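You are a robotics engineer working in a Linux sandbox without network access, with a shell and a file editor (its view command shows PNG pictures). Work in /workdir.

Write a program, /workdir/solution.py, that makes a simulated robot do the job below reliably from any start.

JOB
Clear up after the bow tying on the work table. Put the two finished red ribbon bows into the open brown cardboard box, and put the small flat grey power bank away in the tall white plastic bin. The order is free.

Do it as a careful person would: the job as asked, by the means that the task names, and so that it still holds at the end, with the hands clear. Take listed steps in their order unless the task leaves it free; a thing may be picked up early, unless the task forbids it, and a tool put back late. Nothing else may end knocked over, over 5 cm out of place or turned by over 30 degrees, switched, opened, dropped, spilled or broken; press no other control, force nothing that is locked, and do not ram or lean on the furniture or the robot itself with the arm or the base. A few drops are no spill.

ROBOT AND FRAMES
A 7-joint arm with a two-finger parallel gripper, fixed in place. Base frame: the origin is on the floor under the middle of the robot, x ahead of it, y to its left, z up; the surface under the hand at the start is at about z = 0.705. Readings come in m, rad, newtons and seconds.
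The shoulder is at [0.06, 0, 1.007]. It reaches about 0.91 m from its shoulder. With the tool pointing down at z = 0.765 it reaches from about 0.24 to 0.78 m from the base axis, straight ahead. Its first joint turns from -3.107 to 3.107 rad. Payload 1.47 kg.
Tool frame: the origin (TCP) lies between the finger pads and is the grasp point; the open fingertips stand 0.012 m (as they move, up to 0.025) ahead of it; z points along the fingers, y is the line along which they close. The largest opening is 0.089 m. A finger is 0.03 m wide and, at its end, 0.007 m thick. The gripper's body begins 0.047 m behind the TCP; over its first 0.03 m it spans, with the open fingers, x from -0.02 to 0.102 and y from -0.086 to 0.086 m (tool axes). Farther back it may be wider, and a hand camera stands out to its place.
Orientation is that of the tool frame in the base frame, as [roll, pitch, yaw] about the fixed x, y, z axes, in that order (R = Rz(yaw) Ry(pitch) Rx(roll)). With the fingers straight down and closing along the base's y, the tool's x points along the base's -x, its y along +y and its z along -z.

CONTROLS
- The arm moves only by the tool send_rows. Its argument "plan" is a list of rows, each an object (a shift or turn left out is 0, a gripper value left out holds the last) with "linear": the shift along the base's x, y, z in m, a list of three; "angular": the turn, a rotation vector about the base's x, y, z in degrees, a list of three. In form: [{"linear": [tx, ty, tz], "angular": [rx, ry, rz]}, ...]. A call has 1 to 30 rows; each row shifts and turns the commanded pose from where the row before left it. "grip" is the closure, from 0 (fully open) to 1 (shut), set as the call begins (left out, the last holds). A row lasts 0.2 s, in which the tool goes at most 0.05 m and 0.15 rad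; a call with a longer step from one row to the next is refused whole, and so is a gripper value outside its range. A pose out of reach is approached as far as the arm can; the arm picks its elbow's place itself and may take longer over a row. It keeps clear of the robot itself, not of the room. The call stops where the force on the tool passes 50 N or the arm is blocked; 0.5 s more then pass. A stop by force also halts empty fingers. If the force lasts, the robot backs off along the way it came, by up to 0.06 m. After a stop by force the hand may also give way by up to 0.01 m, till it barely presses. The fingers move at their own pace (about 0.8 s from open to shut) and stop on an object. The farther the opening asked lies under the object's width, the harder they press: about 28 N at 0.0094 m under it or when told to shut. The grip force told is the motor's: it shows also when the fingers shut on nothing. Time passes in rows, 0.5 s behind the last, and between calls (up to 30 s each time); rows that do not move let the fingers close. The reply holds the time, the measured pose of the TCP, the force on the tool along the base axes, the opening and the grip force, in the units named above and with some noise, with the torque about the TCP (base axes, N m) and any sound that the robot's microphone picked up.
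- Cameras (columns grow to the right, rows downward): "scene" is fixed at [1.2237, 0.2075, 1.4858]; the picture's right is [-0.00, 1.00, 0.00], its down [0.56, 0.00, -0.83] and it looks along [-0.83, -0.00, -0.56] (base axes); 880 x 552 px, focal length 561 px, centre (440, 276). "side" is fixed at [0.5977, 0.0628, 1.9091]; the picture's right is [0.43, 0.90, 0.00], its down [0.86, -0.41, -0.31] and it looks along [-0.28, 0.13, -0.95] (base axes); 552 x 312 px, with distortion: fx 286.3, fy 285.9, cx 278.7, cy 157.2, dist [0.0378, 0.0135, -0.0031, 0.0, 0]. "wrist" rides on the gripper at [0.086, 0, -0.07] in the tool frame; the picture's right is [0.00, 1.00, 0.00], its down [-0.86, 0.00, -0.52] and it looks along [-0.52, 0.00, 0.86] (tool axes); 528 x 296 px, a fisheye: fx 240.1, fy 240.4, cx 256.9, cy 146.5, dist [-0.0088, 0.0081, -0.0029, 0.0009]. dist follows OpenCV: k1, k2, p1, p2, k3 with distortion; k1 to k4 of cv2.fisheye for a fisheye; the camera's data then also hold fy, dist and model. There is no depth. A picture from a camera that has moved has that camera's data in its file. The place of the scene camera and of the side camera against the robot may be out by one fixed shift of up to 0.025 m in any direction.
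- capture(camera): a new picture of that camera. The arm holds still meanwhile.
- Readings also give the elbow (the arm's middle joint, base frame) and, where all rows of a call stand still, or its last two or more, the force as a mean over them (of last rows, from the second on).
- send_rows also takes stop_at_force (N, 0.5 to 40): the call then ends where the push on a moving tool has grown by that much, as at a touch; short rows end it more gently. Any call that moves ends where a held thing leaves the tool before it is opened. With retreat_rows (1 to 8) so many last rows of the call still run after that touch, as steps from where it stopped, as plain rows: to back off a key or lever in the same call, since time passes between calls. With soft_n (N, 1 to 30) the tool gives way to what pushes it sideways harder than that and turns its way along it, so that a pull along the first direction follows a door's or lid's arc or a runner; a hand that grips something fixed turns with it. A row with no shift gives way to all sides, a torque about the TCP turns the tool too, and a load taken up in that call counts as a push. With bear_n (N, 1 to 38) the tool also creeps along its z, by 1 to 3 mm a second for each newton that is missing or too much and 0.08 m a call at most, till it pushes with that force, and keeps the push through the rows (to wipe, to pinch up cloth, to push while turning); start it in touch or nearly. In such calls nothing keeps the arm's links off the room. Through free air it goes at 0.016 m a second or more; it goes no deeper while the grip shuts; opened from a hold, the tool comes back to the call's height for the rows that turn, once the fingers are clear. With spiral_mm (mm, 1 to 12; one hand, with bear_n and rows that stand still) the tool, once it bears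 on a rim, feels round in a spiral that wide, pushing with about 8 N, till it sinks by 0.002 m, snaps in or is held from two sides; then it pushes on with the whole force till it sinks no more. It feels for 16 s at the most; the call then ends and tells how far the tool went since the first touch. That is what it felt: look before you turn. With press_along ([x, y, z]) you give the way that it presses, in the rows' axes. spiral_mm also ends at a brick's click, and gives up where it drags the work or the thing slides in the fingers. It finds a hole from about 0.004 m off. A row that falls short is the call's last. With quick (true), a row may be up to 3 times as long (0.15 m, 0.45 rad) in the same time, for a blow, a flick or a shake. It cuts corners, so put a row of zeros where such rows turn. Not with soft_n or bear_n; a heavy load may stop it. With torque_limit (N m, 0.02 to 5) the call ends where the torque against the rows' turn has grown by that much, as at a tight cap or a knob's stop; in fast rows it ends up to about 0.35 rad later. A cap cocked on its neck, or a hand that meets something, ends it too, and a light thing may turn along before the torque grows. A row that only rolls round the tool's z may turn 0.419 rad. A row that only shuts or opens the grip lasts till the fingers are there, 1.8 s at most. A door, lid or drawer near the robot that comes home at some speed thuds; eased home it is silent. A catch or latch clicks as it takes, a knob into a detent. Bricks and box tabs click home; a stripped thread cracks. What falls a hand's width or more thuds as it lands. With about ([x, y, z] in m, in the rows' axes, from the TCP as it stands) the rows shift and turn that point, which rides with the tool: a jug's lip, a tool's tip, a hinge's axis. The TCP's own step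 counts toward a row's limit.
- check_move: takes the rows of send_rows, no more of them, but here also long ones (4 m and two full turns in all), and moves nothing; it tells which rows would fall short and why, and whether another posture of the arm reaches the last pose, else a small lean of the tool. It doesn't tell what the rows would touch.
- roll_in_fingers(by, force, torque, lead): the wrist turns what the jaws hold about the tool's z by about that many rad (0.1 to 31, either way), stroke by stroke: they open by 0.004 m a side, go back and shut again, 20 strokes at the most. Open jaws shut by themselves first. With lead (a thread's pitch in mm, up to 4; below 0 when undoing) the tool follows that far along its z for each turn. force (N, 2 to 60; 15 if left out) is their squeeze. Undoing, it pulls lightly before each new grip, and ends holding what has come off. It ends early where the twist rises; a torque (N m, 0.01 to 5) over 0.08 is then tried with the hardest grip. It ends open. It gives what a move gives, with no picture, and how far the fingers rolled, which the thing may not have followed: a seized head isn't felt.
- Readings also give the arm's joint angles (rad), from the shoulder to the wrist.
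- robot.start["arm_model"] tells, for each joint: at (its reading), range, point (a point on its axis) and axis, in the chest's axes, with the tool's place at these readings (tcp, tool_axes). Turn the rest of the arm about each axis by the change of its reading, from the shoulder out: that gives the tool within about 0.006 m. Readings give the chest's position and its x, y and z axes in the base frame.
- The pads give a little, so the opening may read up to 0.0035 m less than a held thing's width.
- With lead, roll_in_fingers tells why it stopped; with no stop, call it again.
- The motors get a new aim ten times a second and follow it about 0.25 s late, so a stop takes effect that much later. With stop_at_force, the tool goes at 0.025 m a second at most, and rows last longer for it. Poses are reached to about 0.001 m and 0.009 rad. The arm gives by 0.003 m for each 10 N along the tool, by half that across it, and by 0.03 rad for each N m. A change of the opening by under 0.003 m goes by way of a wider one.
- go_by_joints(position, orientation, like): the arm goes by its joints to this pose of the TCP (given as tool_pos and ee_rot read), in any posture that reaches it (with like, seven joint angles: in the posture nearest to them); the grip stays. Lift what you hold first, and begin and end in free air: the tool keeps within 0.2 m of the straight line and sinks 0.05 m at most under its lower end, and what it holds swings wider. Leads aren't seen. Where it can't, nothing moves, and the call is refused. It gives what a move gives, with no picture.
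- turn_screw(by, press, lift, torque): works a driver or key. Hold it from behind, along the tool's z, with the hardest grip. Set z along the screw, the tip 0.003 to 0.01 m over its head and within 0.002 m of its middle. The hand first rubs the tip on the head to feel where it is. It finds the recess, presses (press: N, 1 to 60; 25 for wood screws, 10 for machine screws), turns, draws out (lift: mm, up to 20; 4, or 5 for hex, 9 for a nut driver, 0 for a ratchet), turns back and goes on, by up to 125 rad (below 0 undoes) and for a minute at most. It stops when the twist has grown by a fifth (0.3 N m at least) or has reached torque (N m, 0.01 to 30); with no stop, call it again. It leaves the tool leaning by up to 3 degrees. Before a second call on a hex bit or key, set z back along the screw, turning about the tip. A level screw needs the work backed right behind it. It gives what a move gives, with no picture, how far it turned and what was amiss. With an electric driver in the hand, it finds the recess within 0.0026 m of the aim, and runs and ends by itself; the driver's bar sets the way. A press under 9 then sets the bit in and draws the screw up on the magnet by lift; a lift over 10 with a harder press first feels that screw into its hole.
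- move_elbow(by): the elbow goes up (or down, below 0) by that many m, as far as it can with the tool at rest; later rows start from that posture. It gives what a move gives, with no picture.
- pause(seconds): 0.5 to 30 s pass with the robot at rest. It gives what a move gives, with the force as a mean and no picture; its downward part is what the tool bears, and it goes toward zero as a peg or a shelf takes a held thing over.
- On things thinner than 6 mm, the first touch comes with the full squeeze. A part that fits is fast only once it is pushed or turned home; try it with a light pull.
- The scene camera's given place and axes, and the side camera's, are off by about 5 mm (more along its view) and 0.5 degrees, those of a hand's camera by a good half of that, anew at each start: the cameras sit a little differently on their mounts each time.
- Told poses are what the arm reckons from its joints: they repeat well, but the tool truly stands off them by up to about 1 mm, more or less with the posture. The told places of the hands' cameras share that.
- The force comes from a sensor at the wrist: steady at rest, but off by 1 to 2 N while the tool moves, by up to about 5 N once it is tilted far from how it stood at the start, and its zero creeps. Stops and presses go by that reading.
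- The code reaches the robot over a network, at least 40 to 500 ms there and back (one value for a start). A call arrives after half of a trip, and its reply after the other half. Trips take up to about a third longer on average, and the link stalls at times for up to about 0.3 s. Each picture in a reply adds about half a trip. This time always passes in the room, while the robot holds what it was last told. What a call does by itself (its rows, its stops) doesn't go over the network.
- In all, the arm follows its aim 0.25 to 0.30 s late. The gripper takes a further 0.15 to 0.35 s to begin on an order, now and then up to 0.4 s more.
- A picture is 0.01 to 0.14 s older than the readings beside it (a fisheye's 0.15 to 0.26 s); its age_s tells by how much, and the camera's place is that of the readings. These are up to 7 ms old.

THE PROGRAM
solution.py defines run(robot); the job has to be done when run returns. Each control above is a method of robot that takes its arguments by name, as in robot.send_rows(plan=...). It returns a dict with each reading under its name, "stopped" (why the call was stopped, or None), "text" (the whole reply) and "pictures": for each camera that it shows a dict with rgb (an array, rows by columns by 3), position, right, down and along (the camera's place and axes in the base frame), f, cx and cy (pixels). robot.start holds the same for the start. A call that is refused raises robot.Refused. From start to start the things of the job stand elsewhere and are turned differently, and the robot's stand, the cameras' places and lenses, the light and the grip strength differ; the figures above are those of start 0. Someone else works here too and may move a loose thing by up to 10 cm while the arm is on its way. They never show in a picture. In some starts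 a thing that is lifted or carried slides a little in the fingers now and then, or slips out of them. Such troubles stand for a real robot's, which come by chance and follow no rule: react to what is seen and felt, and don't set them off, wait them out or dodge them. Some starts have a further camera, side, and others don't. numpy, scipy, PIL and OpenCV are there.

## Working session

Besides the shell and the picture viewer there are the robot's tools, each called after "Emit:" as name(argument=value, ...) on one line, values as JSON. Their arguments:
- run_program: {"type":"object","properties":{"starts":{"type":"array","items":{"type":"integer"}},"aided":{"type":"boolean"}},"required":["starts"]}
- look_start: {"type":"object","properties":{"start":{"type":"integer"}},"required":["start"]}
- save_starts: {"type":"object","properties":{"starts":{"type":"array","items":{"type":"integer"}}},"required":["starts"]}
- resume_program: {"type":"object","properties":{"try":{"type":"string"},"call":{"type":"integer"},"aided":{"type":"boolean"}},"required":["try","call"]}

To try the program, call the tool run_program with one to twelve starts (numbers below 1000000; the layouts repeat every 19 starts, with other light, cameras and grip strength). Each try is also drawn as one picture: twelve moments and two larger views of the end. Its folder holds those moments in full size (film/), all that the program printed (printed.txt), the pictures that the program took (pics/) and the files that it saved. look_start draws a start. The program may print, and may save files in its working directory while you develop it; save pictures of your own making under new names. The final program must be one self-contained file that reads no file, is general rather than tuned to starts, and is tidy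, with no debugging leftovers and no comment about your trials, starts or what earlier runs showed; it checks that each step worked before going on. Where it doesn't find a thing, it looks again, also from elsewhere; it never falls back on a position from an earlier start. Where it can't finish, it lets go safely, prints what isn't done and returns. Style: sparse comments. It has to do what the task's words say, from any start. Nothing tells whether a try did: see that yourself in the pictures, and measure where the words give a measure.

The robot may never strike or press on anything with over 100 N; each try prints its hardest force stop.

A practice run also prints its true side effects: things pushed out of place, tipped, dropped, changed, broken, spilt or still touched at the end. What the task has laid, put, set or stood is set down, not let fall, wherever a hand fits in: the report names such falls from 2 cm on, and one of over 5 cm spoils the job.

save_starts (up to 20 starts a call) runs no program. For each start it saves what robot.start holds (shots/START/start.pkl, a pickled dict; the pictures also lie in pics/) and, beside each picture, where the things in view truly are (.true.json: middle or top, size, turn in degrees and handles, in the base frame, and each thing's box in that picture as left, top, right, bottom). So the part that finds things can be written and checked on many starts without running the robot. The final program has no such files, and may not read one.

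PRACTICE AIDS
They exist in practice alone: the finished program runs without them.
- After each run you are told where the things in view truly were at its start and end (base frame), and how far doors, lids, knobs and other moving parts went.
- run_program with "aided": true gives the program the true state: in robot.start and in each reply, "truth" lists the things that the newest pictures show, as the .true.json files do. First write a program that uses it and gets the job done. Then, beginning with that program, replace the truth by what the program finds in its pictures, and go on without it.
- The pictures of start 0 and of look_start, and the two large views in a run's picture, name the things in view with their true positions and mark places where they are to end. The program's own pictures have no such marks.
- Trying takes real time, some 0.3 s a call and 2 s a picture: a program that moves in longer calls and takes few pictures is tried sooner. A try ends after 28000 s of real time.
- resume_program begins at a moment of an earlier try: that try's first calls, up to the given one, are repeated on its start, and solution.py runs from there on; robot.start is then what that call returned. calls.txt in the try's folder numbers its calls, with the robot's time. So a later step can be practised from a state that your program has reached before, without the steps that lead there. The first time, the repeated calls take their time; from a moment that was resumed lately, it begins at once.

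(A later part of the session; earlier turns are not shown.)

```bash
cd /workdir && ls && wc -l src/*.py solution.py && cat build.sh && cat tmp/debug.py tmp/short.py
```

```text
build.sh
pics
runs
shots
solution.py
src
start0
tmp
   189 src/p1.py
   451 src/p2.py
   163 src/p3.py
   228 src/p4.py
   392 src/p5.py
  1423 solution.py
  2846 total
#!/bin/sh
cd /workdir; cat src/p1.py src/p2.py src/p3.py src/p4.py src/p5.py $1 > solution.py && python -c "import solution"


# ---- development logging (not part of the final program)
import pickle, time as _time, traceback
_run = run
def _fmt(x):
    if isinstance(x, Thing):
        names={id(BOX):'BOX',id(BIN):'BIN',id(FLAT):'FLAT',id(ON_EDGE):'EDGE',id(ON_END):'END',id(None):'bow'}
        return '%s(%.3f %.3f %.0f s%.2f)'%(names[id(x.shape)],x.centre[0],x.centre[1],x.yaw,x.score)
    if isinstance(x,np.ndarray): return str(np.round(x,3).tolist())
    if isinstance(x,Grip): return 'Grip(%s)'%' '.join('%.3g'%v for v in x)
    if isinstance(x,(list,tuple)): return '['+', '.join(map(_fmt,x))+']'
    if isinstance(x,(float,np.floating)): return '%.4g'%x
    return str(x)
def run(robot):
    f=open('log.txt','w'); L=[]; last={}; G=globals(); saved=[]
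    def log(*a): print(*map(_fmt,a),file=f,flush=True)
    class R:
        Refused=robot.Refused; start=robot.start; n=0
        def send_rows(s,**k):
            r=robot.send_rows(**k); s.n+=1; last['r']=r
            A=Rotation.from_euler('xyz',r['ee_rot']).as_matrix()
            log(' %d t%.0f n%d'%(s.n,r['clock'],len(k['plan'])),np.array(r['tool_pos']),'h%.0f p%.0f'%(np.degrees(np.arctan2(A[0,1],-A[1,1])),np.degrees(np.arcsin(A[2,0]))),'F',np.round(r['force'],1),'w%.4f g%.0f'%(r['width'],r['grasp_force']),'el%.2f'%r['elbow'][2],'q',np.degrees(r['joint angles']).round().astype(int).tolist().__str__().replace(' ',''),r['stopped'] or '',[str(r[x])[:90] for x in r if x.startswith(('out of','sound'))] or '')
            return r
        def go_by_joints(s,**k):
            try: r=robot.go_by_joints(**k)
            except robot.Refused as e: log('JOINTS refused',str(e)[:300]); raise
            s.n+=1; last['r']=r; log(' %d t%.0f JOINTS'%(s.n,r['clock']),np.array(r['tool_pos']),np.degrees(r['joint angles']).round().astype(int).tolist().__str__(),r['stopped'] or ''); return r
        def capture(s,**k):
            o=robot.capture(**k); s.n+=1; r=last.get('r',robot.start)
            L.append(dict(n=s.n,cam=o['pictures']['wrist'],truth=o.get('truth'),reply={k:v for k,v in r.items() if k not in('pictures','truth')}))
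            log(' %d PIC %d'%(s.n,len(L)-1),*['%s(%.3f %.3f %.3f y%s t%s)'%(t['name'].split()[-1],*t['centre'],t.get('yaw'),t.get('tilt')) for t in o.get('truth',[]) if t['name'].split()[-1] in('bow','box','bin','bank')])
            return o
    def wrapm(owner,name,after):
        old=owner[name] if isinstance(owner,dict) else getattr(owner,name)
        def new(*a,**k):
            try: out=old(*a,**k)
            except Retry as e: log('RETRY in',name,e); raise
            log(name,*after(a,out)); return out
        put=(lambda v: owner.__setitem__(name,v)) if isinstance(owner,dict) else (lambda v: setattr(owner,name,v))
        put(new); saved.append((put,old))
    wrapm(Job,'identify',lambda a,o:(a[0].bin,a[0].box,a[0].bank,a[0].bows,'boxed',a[0].boxed,'mount',a[0].mount))
    wrapm(Job,'sight',lambda a,o:(o,'shift',shift(a[1],o)))
    wrapm(Job,'confirm_bank',lambda a,o:(a[0].bank,))
    for n in ('move_bow','stand_bank_up','move_bank','recover','surround','lower_into_bin'): wrapm(Job,n,lambda a,o:('done',))
    wrapm(BinFloor,'change',lambda a,o:(o,)); wrapm(G,'table_in_box',lambda a,o:(o,)); wrapm(G,'sag',lambda a,o:(o,)); wrapm(BinFloor,'find',lambda a,o:(o,))
    wrapm(G,'plan_drag',lambda a,o:(o,)); wrapm(G,'plan_stand_up',lambda a,o:o); wrapm(G,'plan_top_grip',lambda a,o:(o,))
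    if robot.start['clock']>1:  # resumed
        r=robot.send_rows(plan=[{'linear':[0,0,.02]}]*3,grip=0.0); o=robot.capture(camera='wrist'); R.start=dict(r,pictures=o['pictures'])
    try: _run(R())
    except Exception: log(traceback.format_exc()); raise
    finally:
        for put,old in saved: put(old)
        pickle.dump(L,open('log.pkl','wb'))

_mb = Job.move_bank; _n=[0]
def _lim(self):
    _n[0]+=1
    if _n[0]>4: raise SystemExit
    return _mb(self)
Job.move_bank=_lim
_r2=run
def run(robot):
    _n[0]=0
    try: _r2(robot)
    except SystemExit: pass
```

```bash
cd /workdir && cat src/p1.py src/p2.py
```

```text
"""Puts the two ribbon bows into the cardboard box and the power bank into the tall bin.

The hand only fits into the bin when it holds the power bank by its thickness, so the bank is
first stood on end, taken again from above, and then lowered until it rests in the bin.

A tool pose is (x, y, z, heading, pitch): the heading is the direction of the tool's x axis,
and the pitch swings the fingers from straight down toward it. Angles are in degrees.
"""
import contextlib
import itertools
from collections import namedtuple

import cv2
import numpy as np
from scipy import ndimage
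from scipy.spatial.transform import Rotation

TABLE = 0.705
FLOOR = TABLE + 0.004  # inside the tray, the box or the bin
CLUTTER = 0.05  # height assumed for whatever is not bare table
CRAMPED = 40.0  # the cost of a grip among clutter, made by feel
IMPOSSIBLE = 100.0  # a plan that costs this much is not carried out
UP = np.array([0.0, 0.0, 1.0])

SHOULDER = np.array([0.06, 0.0, 1.007])
UPPER_ARM, FOREARM, FOREARM_SKEW = 0.2977, 0.3511, np.radians(12.75)
WORK_AREA = SHOULDER + [0.4, 0, 0]
WRIST_BACK, WRIST_OFFSET = 0.247, 0.076
FULL_OPENING = 0.0887

BANK_LENGTH, BANK_WIDTH, BANK_THICKNESS = 0.112, 0.056, 0.020
BOW_COUNT, BOW_AREA = 2, 0.005
LOOK_DOWN = 31.0  # the pitch at which the wrist camera looks straight down

# (azimuth, radius, height) of the tool; the later ones are for looking again
VIEWPOINTS = [(5, 0.38, 1.20), (58, 0.50, 1.18), (-35, 0.42, 1.20), (30, 0.58, 1.15),
              (85, 0.42, 1.20), (35, 0.30, 1.20)]
FIRST_VIEW_JOINTS = np.radians([5, -40, 0, 125, 0, 64, 0]).tolist()


class Retry(Exception):
    """A step did not work out; look again and start it anew."""


def unit(v):
    return v / (np.linalg.norm(v, axis=-1, keepdims=True) + 1e-12)


def wrap(angle, period=360.0):
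    return (angle + period / 2) % period - period / 2


def spin(angle):
    a = np.radians(angle)
    c, s, o = np.cos(a), np.sin(a), np.zeros_like(a)
    return np.stack([np.stack([c, -s, o], -1), np.stack([s, c, o], -1),
                     np.stack([o, o, o + 1], -1)], -2)


def carry(points, origin, rotation):
    return origin[..., None, :] + points @ np.swapaxes(rotation, -1, -2)


def combinations(*values):
    return np.stack(np.meshgrid(*values, indexing="ij"), -1).reshape(-1, len(values)).astype(float)


def polar(point):
    d = np.asarray(point)[..., :2] - SHOULDER[:2]
    return np.degrees(np.arctan2(d[..., 1], d[..., 0])), np.linalg.norm(d, axis=-1)


def from_polar(azimuth, radius):
    a = np.radians(azimuth)
    return SHOULDER[:2] + np.stack([radius * np.cos(a), radius * np.sin(a)], -1)


# ---------------------------------------------------------------- the arm's geometry

def tool_axes(pose):
    h, p = np.radians(pose[..., 3]), np.radians(pose[..., 4])
    x = np.stack([np.cos(h) * np.cos(p), np.sin(h) * np.cos(p), np.sin(p)], -1)
    z = np.stack([np.cos(h) * np.sin(p), np.sin(h) * np.sin(p), -np.cos(p)], -1)
    return np.stack([x, np.cross(z, x), z], -1)


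def raised(pose, by):
    return pose + np.array([0, 0, by, 0, 0])


def unwound(pose):
    """The same pose, with the heading that lies within the last joint's range."""
    pose = np.array(pose, float)
    azimuth = polar(pose)[0]
    pose[..., 3] = azimuth + wrap(pose[..., 3] - azimuth)
    return pose


def fingertip(opening):
    return np.sqrt(0.055 ** 2 - (opening / 2 - 0.0088) ** 2) - 0.030


def knuckle(opening):
    return 0.0512 + 0.39 * opening


def hand_balls(opening):
    """Spheres (x, y, z, radius) in the tool frame: the fingers, and the rest of the hand."""
    side, tip = opening / 2, fingertip(opening)
    fingers, body = [], []
    for s in (-1, 1):
        for x in (-0.011, 0.011):
            fingers += [(x, s * (side + 0.004), tip - 0.005, 0.005),
                        (x, s * (side + 0.008), -0.010, 0.008)]
        body += [(0, s * (knuckle(opening) - 0.007), -0.052 - 0.15 * opening, 0.008),
                 (0, s * (side + 0.018), -0.036, 0.012),
                 (0, s * 0.026, -0.070, 0.026), (0, s * 0.018, -0.110, 0.033),
                 (0, s * 0.010, -0.145, 0.037), (0, s * 0.042, -0.170, 0.012),
                 (-0.048, s * 0.011, -0.091, 0.009), (-0.048, s * 0.011, -0.124, 0.009)]
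    body += [(0.090, 0, -0.089, 0.019), (0.060, 0, -0.118, 0.008)]
    body += [(0, 0, z, 0.039) for z in (-0.180, -0.205, -0.230, -0.255)]
    return np.array(fingers), np.array(body)


Posture = namedtuple("Posture", "balls radii stretch bend roll")


def posture(pose):
    """The elbow-up posture: spheres round wrist and forearm, and how strained it is."""
    axes = tool_axes(pose)
    ahead = axes[..., 2]
    back = pose[..., :3] - WRIST_BACK * ahead
    wrist = back - WRIST_OFFSET * unit((back - SHOULDER) * [1, 1, 0])
    for _ in range(8):
        d = wrist - SHOULDER
        out, stretch = unit(d * [1, 1, 0]), np.linalg.norm(d, axis=-1)
        cosine = (FOREARM ** 2 + stretch ** 2 - UPPER_ARM ** 2) / (2 * FOREARM * stretch)
        slope = np.arcsin(d[..., 2] / stretch) - np.arccos(np.clip(cosine, -1, 1)) - FOREARM_SKEW
        fore = out * np.cos(slope)[..., None] + UP * np.sin(slope)[..., None]
        along = np.sum(fore * ahead, -1)
        offset = unit(fore - along[..., None] * ahead)
        wrist = 0.3 * wrist + 0.7 * (back - WRIST_OFFSET * offset)
    across = np.cross(offset, ahead)
    balls = [wrist + 0.04 * across, wrist - 0.04 * across, wrist + 0.04 * offset]
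    balls += [wrist - k * fore for k in (0, 0.06, 0.12, 0.19, 0.27)]
    radii = np.array([0.04, 0.04, 0.04, 0.04, 0.042, 0.045, 0.05, 0.06])
    plain = polar(pose)[0] - pose[..., 3]
    roll = -np.degrees(np.arctan2(np.sum(offset * axes[..., 1], -1),
                                  np.sum(offset * axes[..., 0], -1)))
    return Posture(np.stack(balls, -2), radii, np.linalg.norm(wrist - SHOULDER, axis=-1),
                   np.degrees(np.arccos(np.clip(along, -1, 1))), plain + wrap(roll - plain))


def excess(value, limit, scale):
    return (np.maximum(value - limit, 0) / scale) ** 2


def strain(pose):
    """0 for an easy pose, about 1 near a limit of the arm, and large beyond it."""
    p = posture(pose)
    return (excess(p.stretch, 0.625, 0.015) + IMPOSSIBLE * (p.stretch > 0.646)
            + excess(-p.stretch, -0.26, 0.04) + excess(-p.bend, -30, 25)
            + excess(np.abs(p.roll), 135, 15)
            + excess(np.abs(pose[..., 3] - polar(pose)[0]), 125, 15))


def between(a, b, t):
    """Poses from a to b, going round the arm's base rather than across it."""
    t = np.asarray(t)[:, None]
    poses = a + (b - a) * t
    ends = np.array([polar(a), polar(b)])
    poses[:, :2] = from_polar(*(ends[0] + (ends[1] - ends[0]) * t).T)
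    return poses


def travel_lengths(poses):
    """Distance covered along the poses, a turn counting as the shift that takes as long."""
    d = np.diff(poses, axis=0)
    steps = np.maximum(np.linalg.norm(d[:, :3], axis=1), np.linalg.norm(d[:, 3:], axis=1) / 170)
    return np.r_[0, np.cumsum(steps)]


def densify(waypoints, step=0.01):
    poses = [waypoints[0][None]]
    for a, b in zip(waypoints, waypoints[1:]):
        length = travel_lengths(between(a, b, np.linspace(0, 1, 9)))[-1]
        poses.append(between(a, b, np.linspace(0, 1, int(length / step) + 2)[1:]))
    return np.concatenate(poses)


# ---------------------------------------------------------------- seeing

def soft(x, scale):
    return 0.5 + 0.5 * np.tanh(x / scale)


# Colours are (log brightness, log red/green, log blue/green), the last two less the table's.
def teal(c):
    return soft(0.11 - c[..., 1], 0.04) * soft(0.16 - np.abs(c[..., 2]), 0.04)


def grey(c):
    return soft(0.125 - np.abs(c[..., 1] - 0.255), 0.04) * soft(0.14 - np.abs(c[..., 2]), 0.04)


def brown(c):
    return soft(c[..., 1] - 0.38, 0.06) * soft(-0.24 - c[..., 2], 0.08)


def red(c):
    return soft(c[..., 1] + 1.2 * np.minimum(c[..., 2], 0) - 0.5, 0.1)


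def brown_edge(inner, outer):
    return np.maximum(brown(inner) * (1 - brown(outer)), 0.8 * teal(outer) * (1 - teal(inner)))


def grey_edge(inner, outer):
    contrast = np.sum(((inner - outer) * np.float32([0.35, 1, 1])) ** 2, axis=-1)
    # side faces take on some of the table's colour
    tinted = teal(inner) * soft(inner[..., 1] - outer[..., 1] - 0.02, 0.03)
    sharp = contrast / (contrast + 0.08 ** 2)
    return np.minimum(grey(inner) + tinted, 1) * (1 - red(outer)) * sharp


def bin_edge(inner, outer):
    contrast = np.linalg.norm((inner - outer) * np.float32([0.5, 1, 1]), axis=-1)
    return grey(inner) * contrast / (contrast + 0.05)


def dark_edge(inner, outer):
    return np.tanh(np.maximum(outer[..., 0] - inner[..., 0], 0))


def log_colours(rgb):
    log = np.log(cv2.GaussianBlur(rgb.astype(np.float32), (0, 0), 0.9) + 5)
    return np.dstack([log.mean(2), log[..., 0] - log[..., 1], log[..., 2] - log[..., 1]])


def table_tint(rgb):
    c = log_colours(rgb).reshape(-1, 3)
    c = c[c[:, 0] > np.median(c[:, 0])]
    c = c[c[:, 1] < np.percentile(c[:, 1], 5) + 0.07]
    return np.median(c, 0) * np.float32([0, 1, 1])


class View:
    """A picture of the wrist camera, with the hand and what it holds masked out."""

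    def __init__(self, camera, tint, hidden):
        self.camera, self.tint, self.hidden = camera, tint, hidden
        self.position = np.asarray(camera["position"], float)
        self.axes = np.array([camera["right"], camera["down"], camera["along"]], float).T
        colours = log_colours(camera["rgb"]) - tint
        rows, columns = np.indices(colours.shape[:2])
        blind = np.hypot(columns - camera["cx"], rows - camera["cy"]) > 1.08 * camera["f"]
        blind = blind.astype(np.uint8)
        for points in hidden:
            cv2.fillConvexPoly(blind, cv2.convexHull(self.project(points).astype(np.int32)), 1)
        blind = cv2.dilate(blind, np.ones((9, 9), np.uint8))
        self.data = np.dstack([colours, 1 - blind]).astype(np.float32)

    def without(self, thing):
        """The same picture, with what a thing covers masked out too."""
        a, b = thing.shape.corners[:, None], thing.shape.corners[None]
        points = np.concatenate([(a + (b - a) * t).reshape(-1, 3) for t in (0, 0.25, 0.5)])
        points = carry(points, thing.centre, spin(thing.yaw))
        points = points[(points - self.position) @ self.axes[:, 2] > 0]
        return View(self.camera, self.tint, [*self.hidden, points]) if len(points) else self

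    def project(self, points):
        camera, k = self.camera, self.camera["dist"]
        p = ((points - self.position) @ self.axes).astype(np.float32)
        r = np.hypot(p[..., 0], p[..., 1]) + 1e-9
        t = np.minimum(np.arctan2(r, p[..., 2]), 1.5)
        t2 = t * t
        scale = t * (1 + t2 * (k[0] + t2 * (k[1] + t2 * (k[2] + t2 * k[3])))) / r
        return np.stack([camera["cx"] - 0.5 + camera["f"] * scale * p[..., 0],
                         camera["cy"] - 0.5 + camera["fy"] * scale * p[..., 1]], -1)

    def sample(self, points):
        """Colours at a two-dimensional array of points, and whether each is in view."""
        values = cv2.remap(self.data, self.project(points).astype(np.float32), None,
                           cv2.INTER_LINEAR)
        return values[..., :3], values[..., 3] > 0.99


def hand_outlines(opening):
    """Point sets in the tool frame whose hulls cover the hand as its camera sees it."""
    side, tip = opening / 2, fingertip(opening)
    parts = [[(side, tip), (side + 0.007, tip), (side + 0.014, tip - 0.02),
              (side + 0.016, -0.035), (side - 0.001, -0.035)],
             [(side - 0.003, -0.024), (side + 0.02, -0.022), (knuckle(opening), -0.055),
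              (knuckle(opening), -0.075), (0.010, -0.06)]]
    hulls = [np.array([(x, s * y, z) for x in (-0.016, 0.016) for y, z in part])
             for s in (-1, 1) for part in parts]
    return hulls + [combinations([0.02], np.linspace(-0.05, 0.05, 5), [-0.047, -0.09])]


def plane(centre, half_x, half_y, step, yaw=0.0):
    xs, ys = (np.arange(-round(h / step), round(h / step) + 1) * step for h in (half_x, half_y))
    points = combinations(xs, ys, [0]) @ spin(yaw).T + centre
    return points.reshape(len(xs), len(ys), 3)


def colour_map(views, colour, points, unseen=0.0):
    total, count = 0.0, 0
    for view in views:
        values, seen = view.sample(points)
        total, count = total + colour(values) * seen, count + seen
    return np.where(count > 0, total / np.maximum(count, 1), unseen).astype(np.float32)


class Shape:
    """An upright, possibly tapered block, with sample points along its edges."""

    def __init__(self, top, foot, height, colour=grey, edge=grey_edge, least_score=0.55,
                 corner=0.0, fillet=0.0, lip=0.0, hollow=False):
        self.top, self.foot, self.height = np.array(top) / 2, np.array(foot) / 2, height
        self.colour, self.edge, self.least_score = colour, edge, least_score
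        self.corner, self.lip, self.hollow = corner, lip, hollow
        self.corners = np.concatenate([combinations([-x, x], [-y, y], [z]) for (x, y), z in
                                       ((self.top, height / 2), (self.foot, -height / 2))])
        self.inside = combinations(np.linspace(-0.7, 0.7, 5) * self.top[0],
                                   np.linspace(-0.5, 0.5, 3) * self.top[1], [height / 2])
        edges = []
        for quarter in range(4):
            out, along, _ = spin(90.0 * quarter).round().T
            i, j = quarter % 2, 1 - quarter % 2
            wall = unit(out - UP * (self.top[i] - self.foot[i]) / height)
            rings = [(self.top, 1, bool(lip)), (self.foot, -1, False)]
            if lip:
                rings.append((self.top - lip, 1, True))
            for half, sign, always in rings:
                middle = out * (half[i] - fillet) + sign * UP * (height / 2 - fillet)
                reach = along * (half[j] - corner)
                edges.append((middle - reach, middle + reach, wall, sign * UP, fillet, always))
            foot, top = (np.r_[(out + along)[:2] * (half - corner), z] for half, z in
                         ((self.foot, fillet - height / 2), (self.top - lip, height / 2 - fillet)))
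            edges.append((foot, top, wall, along, corner, False))
        samples = []
        for a, b, face, other, radius, always in edges:
            length = np.linalg.norm(b - a)
            count = int(np.clip(length / max(self.top.max(), height / 2) * 5, 2, 10))
            samples += [(a + (b - a) * (k + 0.5) / count, unit(b - a), face, other, radius,
                         always, length / count) for k in range(count)]
        (self.points, self.tangents, self.faces, self.other_faces, self.radii, self.always,
         self.lengths) = map(np.array, zip(*samples))


BOX = Shape((0.22, 0.15), (0.22, 0.15), 0.08, brown, brown_edge, 0.5, hollow=True)
BIN = Shape((0.299, 0.185), (0.259, 0.142), 0.27, grey, bin_edge, 0.43, corner=0.025,
            lip=0.0095, hollow=True)
FLAT, ON_EDGE, ON_END = (
    Shape(size[:2], size[:2], size[2], corner=0.005, fillet=0.004)
    for size in ((BANK_LENGTH, BANK_WIDTH, BANK_THICKNESS),
                 (BANK_LENGTH, BANK_THICKNESS, BANK_WIDTH),
                 (BANK_WIDTH, BANK_THICKNESS, BANK_LENGTH)))
SEEN_FROM_AFAR = {FLAT: 0.64, ON_EDGE: 0.61, ON_END: 0.48}  # scores that make a likely bank
FINGER = Shape((0.03, 0.007), (0.03, 0.007), 0.04, lambda c: np.ones(c.shape[:-1]), dark_edge)

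Thing = namedtuple("Thing", "shape centre yaw score")


def match(views, shape, centres, rotations, probe, pixels=1.5, power=1.0):
    """How well the shape's outline fits the views, for each of many poses (0 to 1).

    Colours are compared a probe's length inside and outside of the outline. A low power makes
    a gap in the outline count more.
    """
    edge_sum = edge_seen = edge_all = fill_sum = fill_seen = 0.0
    for view in views:
        eye = np.einsum("ni,nij->nj", view.position - centres, rotations)
        ray = eye[:, None] - shape.points
        distance = np.linalg.norm(ray, axis=-1, keepdims=True)
        outline = ((np.sum(ray * shape.faces, -1) > 0) ^ (np.sum(ray * shape.other_faces, -1) > 0))
        normal = np.cross(shape.tangents, ray / distance)
        weight = (outline | shape.always) * shape.lengths * np.linalg.norm(normal, axis=-1)
        outward = np.where(shape.always[:, None], shape.faces, shape.faces + shape.other_faces)
        normal = unit(normal * np.sign(np.sum(normal * outward, -1, keepdims=True)))
        points = shape.points + normal * shape.radii[:, None]
        reach = normal * np.maximum(probe, pixels * distance / view.camera["f"])
        inner, inner_seen = view.sample(carry(points - reach, centres, rotations))
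        outer, outer_seen = view.sample(carry(points + reach, centres, rotations))
        seen = weight * (inner_seen & outer_seen)
        edge_sum += np.sum(seen * shape.edge(inner, outer) ** power, 1)
        edge_seen, edge_all = edge_seen + seen.sum(1), np.maximum(edge_all, weight.sum(1))
        values, seen = view.sample(carry(shape.inside, centres, rotations))
        fill_sum += np.sum(shape.colour(values) * seen, 1)
        fill_seen += seen.sum(1)
    fill = (fill_sum + 0.5) / (fill_seen + 0.5)
    in_view = np.minimum(edge_seen / (0.6 * edge_all + 1e-9), 1)
    return fill * in_view * (edge_sum / (edge_seen + 1e-9)) ** (1 / power)


def climb(score, start, scales, probes):
    """Pattern search for the best score, with ever finer probes and steps."""
    best = np.array(start, float)
    offsets = combinations(*[[0, -1, 1]] * len(best))
    for probe in probes:
        step = 0.6 * probe * np.array(scales)
        for _ in range(8):
            trials = best + offsets * step
            scores = score(trials, probe)
            index = np.argmax(scores - 2e-3 * np.abs(offsets).sum(1))
            best = trials[index]
            if index == 0:
                break
    return best


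def mount_error(shots):
    """How far off the camera sees the open fingers, in the tool frame: its mounting error."""
    def score(errors, probe):
        total = 0.0
        for (view, position, axes), side in itertools.product(shots, (-1, 1)):
            finger = [0, side * (FULL_OPENING / 2 + 0.0035), -0.009]
            centres = carry(errors + finger, position, axes)
            total += match([view], FINGER, centres, np.tile(axes, (len(errors), 1, 1)), probe, 1.0)
        return total

    error = climb(score, np.zeros(3), np.ones(3), (0.006, 0.003, 0.0015, 0.0006))
    return np.clip(error, -0.012, 0.012)


def refine(views, thing, coarsest=0.006):
    shape, z = thing.shape, thing.centre[2]

    def score(p, probe):
        return match(views, shape, np.c_[p[:, :2], np.full(len(p), z)], spin(p[:, 2]), probe)

    probes = [p for p in (0.012, 0.006, 0.003, 0.0015, 0.0008) if p <= coarsest]
    scales = [1, 1, np.degrees(1 / shape.top[0])]
    best = climb(score, [*thing.centre[:2], thing.yaw], scales, probes)
    centre = np.r_[best[:2], z]
    value = match(views, shape, centre[None], spin(best[2:]), 0.003, pixels=2.8, power=0.3)
    return Thing(shape, centre, best[2], float(value[0]))


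def best_of(things):
    return max(things, key=lambda thing: thing.score, default=None)


def polish(views, thing):
    """Refines from several nearby starts, since an edge and its neighbour are easily confused."""
    thing = refine(views, thing, 0.012)
    offsets = combinations([-0.007, 0, 0.007], [-0.007, 0, 0.007], [0]) @ spin(thing.yaw).T
    return best_of(refine(views, thing._replace(centre=thing.centre + d), 0.003) for d in offsets)


def search(views, shape, middle, half, allowed, support=TABLE):
    """The best fitting places of a shape within a square, best first."""
    step = min(0.018, shape.top[1] * 0.45 + 0.002)
    centres = plane(np.r_[middle[:2], support + shape.height / 2], half, half, step)
    likely = colour_map(views, shape.colour, centres + UP * shape.height / 2, unseen=0.6) > 0.4
    seen = sum(view.sample(centres)[1] for view in views) > 0
    centres = centres[likely & seen & allowed(centres)]
    turns = np.arange(0, 180, min(15, np.degrees(1.3 * step / shape.top[0])))
    if len(centres) == 0:
        return []
    scores = np.array([match(views, shape, centres, spin(np.full(len(centres), yaw)), 0.75 * step)
                       for yaw in turns])
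    best, yaws, found = scores.max(0), turns[scores.argmax(0)], []
    while len(found) < 8 and best.max() > 0.1:
        k = best.argmax()
        found.append(refine(views, Thing(shape, centres[k], yaws[k], 0.0), 0.75 * step))
        best[np.linalg.norm(centres - centres[k], axis=1) < 1.9 * step] = 0
    return sorted(found, key=lambda thing: -thing.score)


def shift(a, b):
    """How far a thing has moved between two sightings, at its ends."""
    arm = 0.04 if a.shape is None else a.shape.top[0]
    return np.linalg.norm(a.centre - b.centre) + arm * abs(np.radians(wrap(a.yaw - b.yaw, 180)))


def local(thing, points):
    return (points - thing.centre) @ spin(thing.yaw)


def covers(thing, points, margin=0.0):
    return np.all(np.abs(local(thing, points)[..., :2]) < thing.shape.top + margin, axis=-1)


def bow_pattern(yaw, step):
    """Weights for a bow whose loops lie along yaw and whose tails lie to the left of that."""
    u, v, _ = np.moveaxis(plane(np.zeros(3), 0.058, 0.058, step) @ spin(yaw), -1, 0)
    r, u = np.hypot(u, v), np.abs(u)
    loops = soft(0.038 - u, 0.004) * np.exp(-(v / 0.006) ** 2)
    beside = (u > 0.019) * (u < 0.052) * np.exp(-((np.abs(v) - 0.016) / 0.004) ** 2)
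    beyond = np.exp(-((u - 0.050) / 0.004) ** 2) * (np.abs(v) < 0.016)
    tails = (r > 0.012) * (r < 0.055) * (v > u)
    parts = ((loops, 1.0), (beside, -0.7), (beyond, -0.3), (tails, 0.6))
    return sum(weight * part / part.sum() for part, weight in parts).astype(np.float32)


def bows_near(views, middle, half, step, height=FLOOR + 0.009):
    """Bows within a square, best first; a bow's centre is its knot."""
    points = plane(np.r_[middle[:2], height], half + 0.06, half + 0.06, step)
    redness = colour_map(views, red, points)
    turns = np.arange(0, 360, 4.0)
    scores = np.array([cv2.filter2D(redness, -1, bow_pattern(yaw, step),
                                    borderType=cv2.BORDER_CONSTANT) for yaw in turns])
    best, yaws, found = scores.max(0), turns[scores.argmax(0)], []
    best[np.abs(points[..., :2] - middle[:2]).max(-1) > half] = 0
    while best.max() > 0.7:
        k = np.unravel_index(best.argmax(), best.shape)
        found.append(Thing(None, points[k], yaws[k], float(best[k])))
        best[np.linalg.norm(points - points[k], axis=-1) < 0.065] = 0
    return found


class Ground:
    """The table as seen from above: where it is, and how far each spot is from any clutter."""

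    STEP = 0.004

    def __init__(self, views):
        self.views = views
        self.points = plane(np.r_[SHOULDER[0] + 0.45, SHOULDER[1], TABLE], 0.55, 1.0, self.STEP)
        bare = np.max([colour_map([view], teal, self.points) for view in views], 0) > 0.5
        self.bare = ndimage.binary_opening(ndimage.binary_closing(bare), iterations=2)
        self.table = np.zeros(bare.shape, np.uint8)
        labels, _ = ndimage.label(self.bare)
        sizes = np.bincount(labels.ravel())
        cells = np.argwhere(self.bare & (sizes[labels] > 300))[:, ::-1].astype(np.int32)
        if len(cells):
            cv2.fillConvexPoly(self.table, cv2.convexHull(cells), 1)
        self.inland = ndimage.distance_transform_edt(self.table) * self.STEP
        # there is free air just beyond the table's edge
        offshore = ndimage.distance_transform_edt(1 - self.table) * self.STEP
        self.bare |= (offshore < 0.055) & (self.inland < 0.012)
        self.room = ndimage.distance_transform_edt(self.bare) * self.STEP

    def at(self, layer, points):
        index = np.round((points[..., :2] - self.points[0, 0, :2]) / self.STEP).astype(int)
        index = np.clip(index, 0, np.array(layer.shape) - 1)
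        return layer[index[..., 0], index[..., 1]]

    def on_table(self, points):
        return (self.at(self.inland, points) > 0.008) & (polar(points)[1] < 0.92)

    def leave_out(self, thing):
        self.bare |= covers(thing, self.points, 0.02)
        self.room = ndimage.distance_transform_edt(self.bare) * self.STEP

    def bows(self, box):
        """The bows that lie outside the box."""
        points = self.points + UP * 0.013
        mask = ndimage.binary_closing(colour_map(self.views, red, points) > 0.4, iterations=2)
        labels, count = ndimage.label(mask, np.ones((3, 3)))
        found = []
        for label in range(1, count + 1):
            blob = points[labels == label]
            middle = (blob.min(0) + blob.max(0)) / 2
            # the bundle of loose ribbon is far larger than two bows
            if 0.25 < len(blob) * self.STEP ** 2 / BOW_AREA < 4 and self.on_table(middle):
                found += bows_near(self.views, middle, np.ptp(blob, axis=0).max() / 2, 0.002)
        bows = []
        for bow in sorted(found, key=lambda b: -b.score):
            if all(np.linalg.norm(bow.centre - other.centre) > 0.06 for other in bows):
                bows.append(bow)
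        return [bow for bow in bows if not (box and covers(box, bow.centre))]


def red_in_box(views, box):
    """Ribbon on each half of the box's floor, in bows."""
    points = plane(np.r_[box.centre[:2], FLOOR + 0.012], *(BOX.top - 0.002), 0.002, box.yaw)
    redness = np.max([colour_map([view], red, points) for view in views], 0) > 0.4
    return np.array([half.sum() for half in np.array_split(redness, 2)]) * 0.002 ** 2 / BOW_AREA


def table_in_box(view, box):
    """The share of the box's opening through which a close view shows something else."""
    opening = plane(box.centre + UP * BOX.height / 2, *(BOX.top - 0.014), 0.004, box.yaw)
    colours, seen = view.sample(opening)
    if not seen.any():
        return 1.0
    colours = colours[seen]
    bright = colours[:, 0] > np.percentile(colours[:, 0], 30) + 0.3
    return np.mean(bright & (brown(colours) + red(colours) < 0.4))


def correlation(a, b):
    if a.size < 200:
        return 0.0
    return float(unit(a.ravel() - a.mean()) @ unit(b.ravel() - b.mean()))


def sag(before, after, bank, lift):
    """How far the standing bank has slid down in the fingers between two views, a lift apart."""
    half = ON_END.top + [0.004, -0.001]
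    top = plane(bank.centre + UP * BANK_LENGTH / 2, *half, 0.001, bank.yaw)
    light = before.sample(top)[0][..., 0]
    return max(np.arange(0, 0.04, 0.001), key=lambda slide: correlation(
        light, after.sample(top + UP * (lift - slide))[0][..., 0]))


class BinFloor:
    """What lies in the bin, mapped in the bin's own frame."""

    STEP, HALF = 0.002, np.array([0.124, 0.066])

    def __init__(self, view, bin_):
        colours, seen = view.sample(plane(np.r_[bin_.centre[:2], FLOOR + 0.004], *self.HALF,
                                          self.STEP, bin_.yaw))
        light = colours[..., 0]
        self.seen = ndimage.binary_erosion(seen, iterations=3)
        self.light = light - np.median(light[seen] if seen.any() else light)
        self.lines = np.minimum(ndimage.grey_closing(light, 9) - light, 0.35)
        dark = 0.35 * (self.light < -0.6)
        self.marks = ndimage.gaussian_filter(np.maximum(self.lines, dark), 1.5)

    def toll_at(self, spots):
        """The cost of standing the bank on these spots, for being near bulky or thin things."""
        footprint = np.round(np.array([BANK_WIDTH, BANK_THICKNESS]) / self.STEP).astype(int) - 1
        bulky, toll = ndimage.binary_opening(self.light < -0.6, iterations=4), 0.0
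        for mask, margin, weight in ((bulky, 0.012, 60), (self.lines > 0.18, 0.006, 5)):
            free = ndimage.distance_transform_edt(~mask) * self.STEP if mask.any() else mask + 1.0
            toll = toll + weight * excess(-ndimage.minimum_filter(free, footprint), -margin, margin)
        return toll[tuple(np.round((spots + self.HALF) / self.STEP).astype(int).T)]

    def find(self, view, bin_, along, across):
        """The place of the bin, among these shifts, at which the view shows the same contents."""
        places = []
        for offset in combinations(along, across, [0]) @ spin(bin_.yaw).T:
            place = bin_._replace(centre=bin_.centre + offset)
            other = BinFloor(view, place)
            places.append(place._replace(
                score=correlation(self.marks[other.seen], other.marks[other.seen])))
        return best_of(place for place in places if place.score > 0.75)

    def change(self, other):
        """The area that looks different in the other map, whichever way round that was made."""
        areas = []
        for light in (other.light, other.light[::-1, ::-1]):
            low, high = ndimage.minimum_filter(light, 7), ndimage.maximum_filter(light, 7)
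            differs = (self.light > high + 0.06) | (self.light < low - 0.06)
            areas.append(differs.sum() * self.STEP ** 2)
        return min(areas)
```

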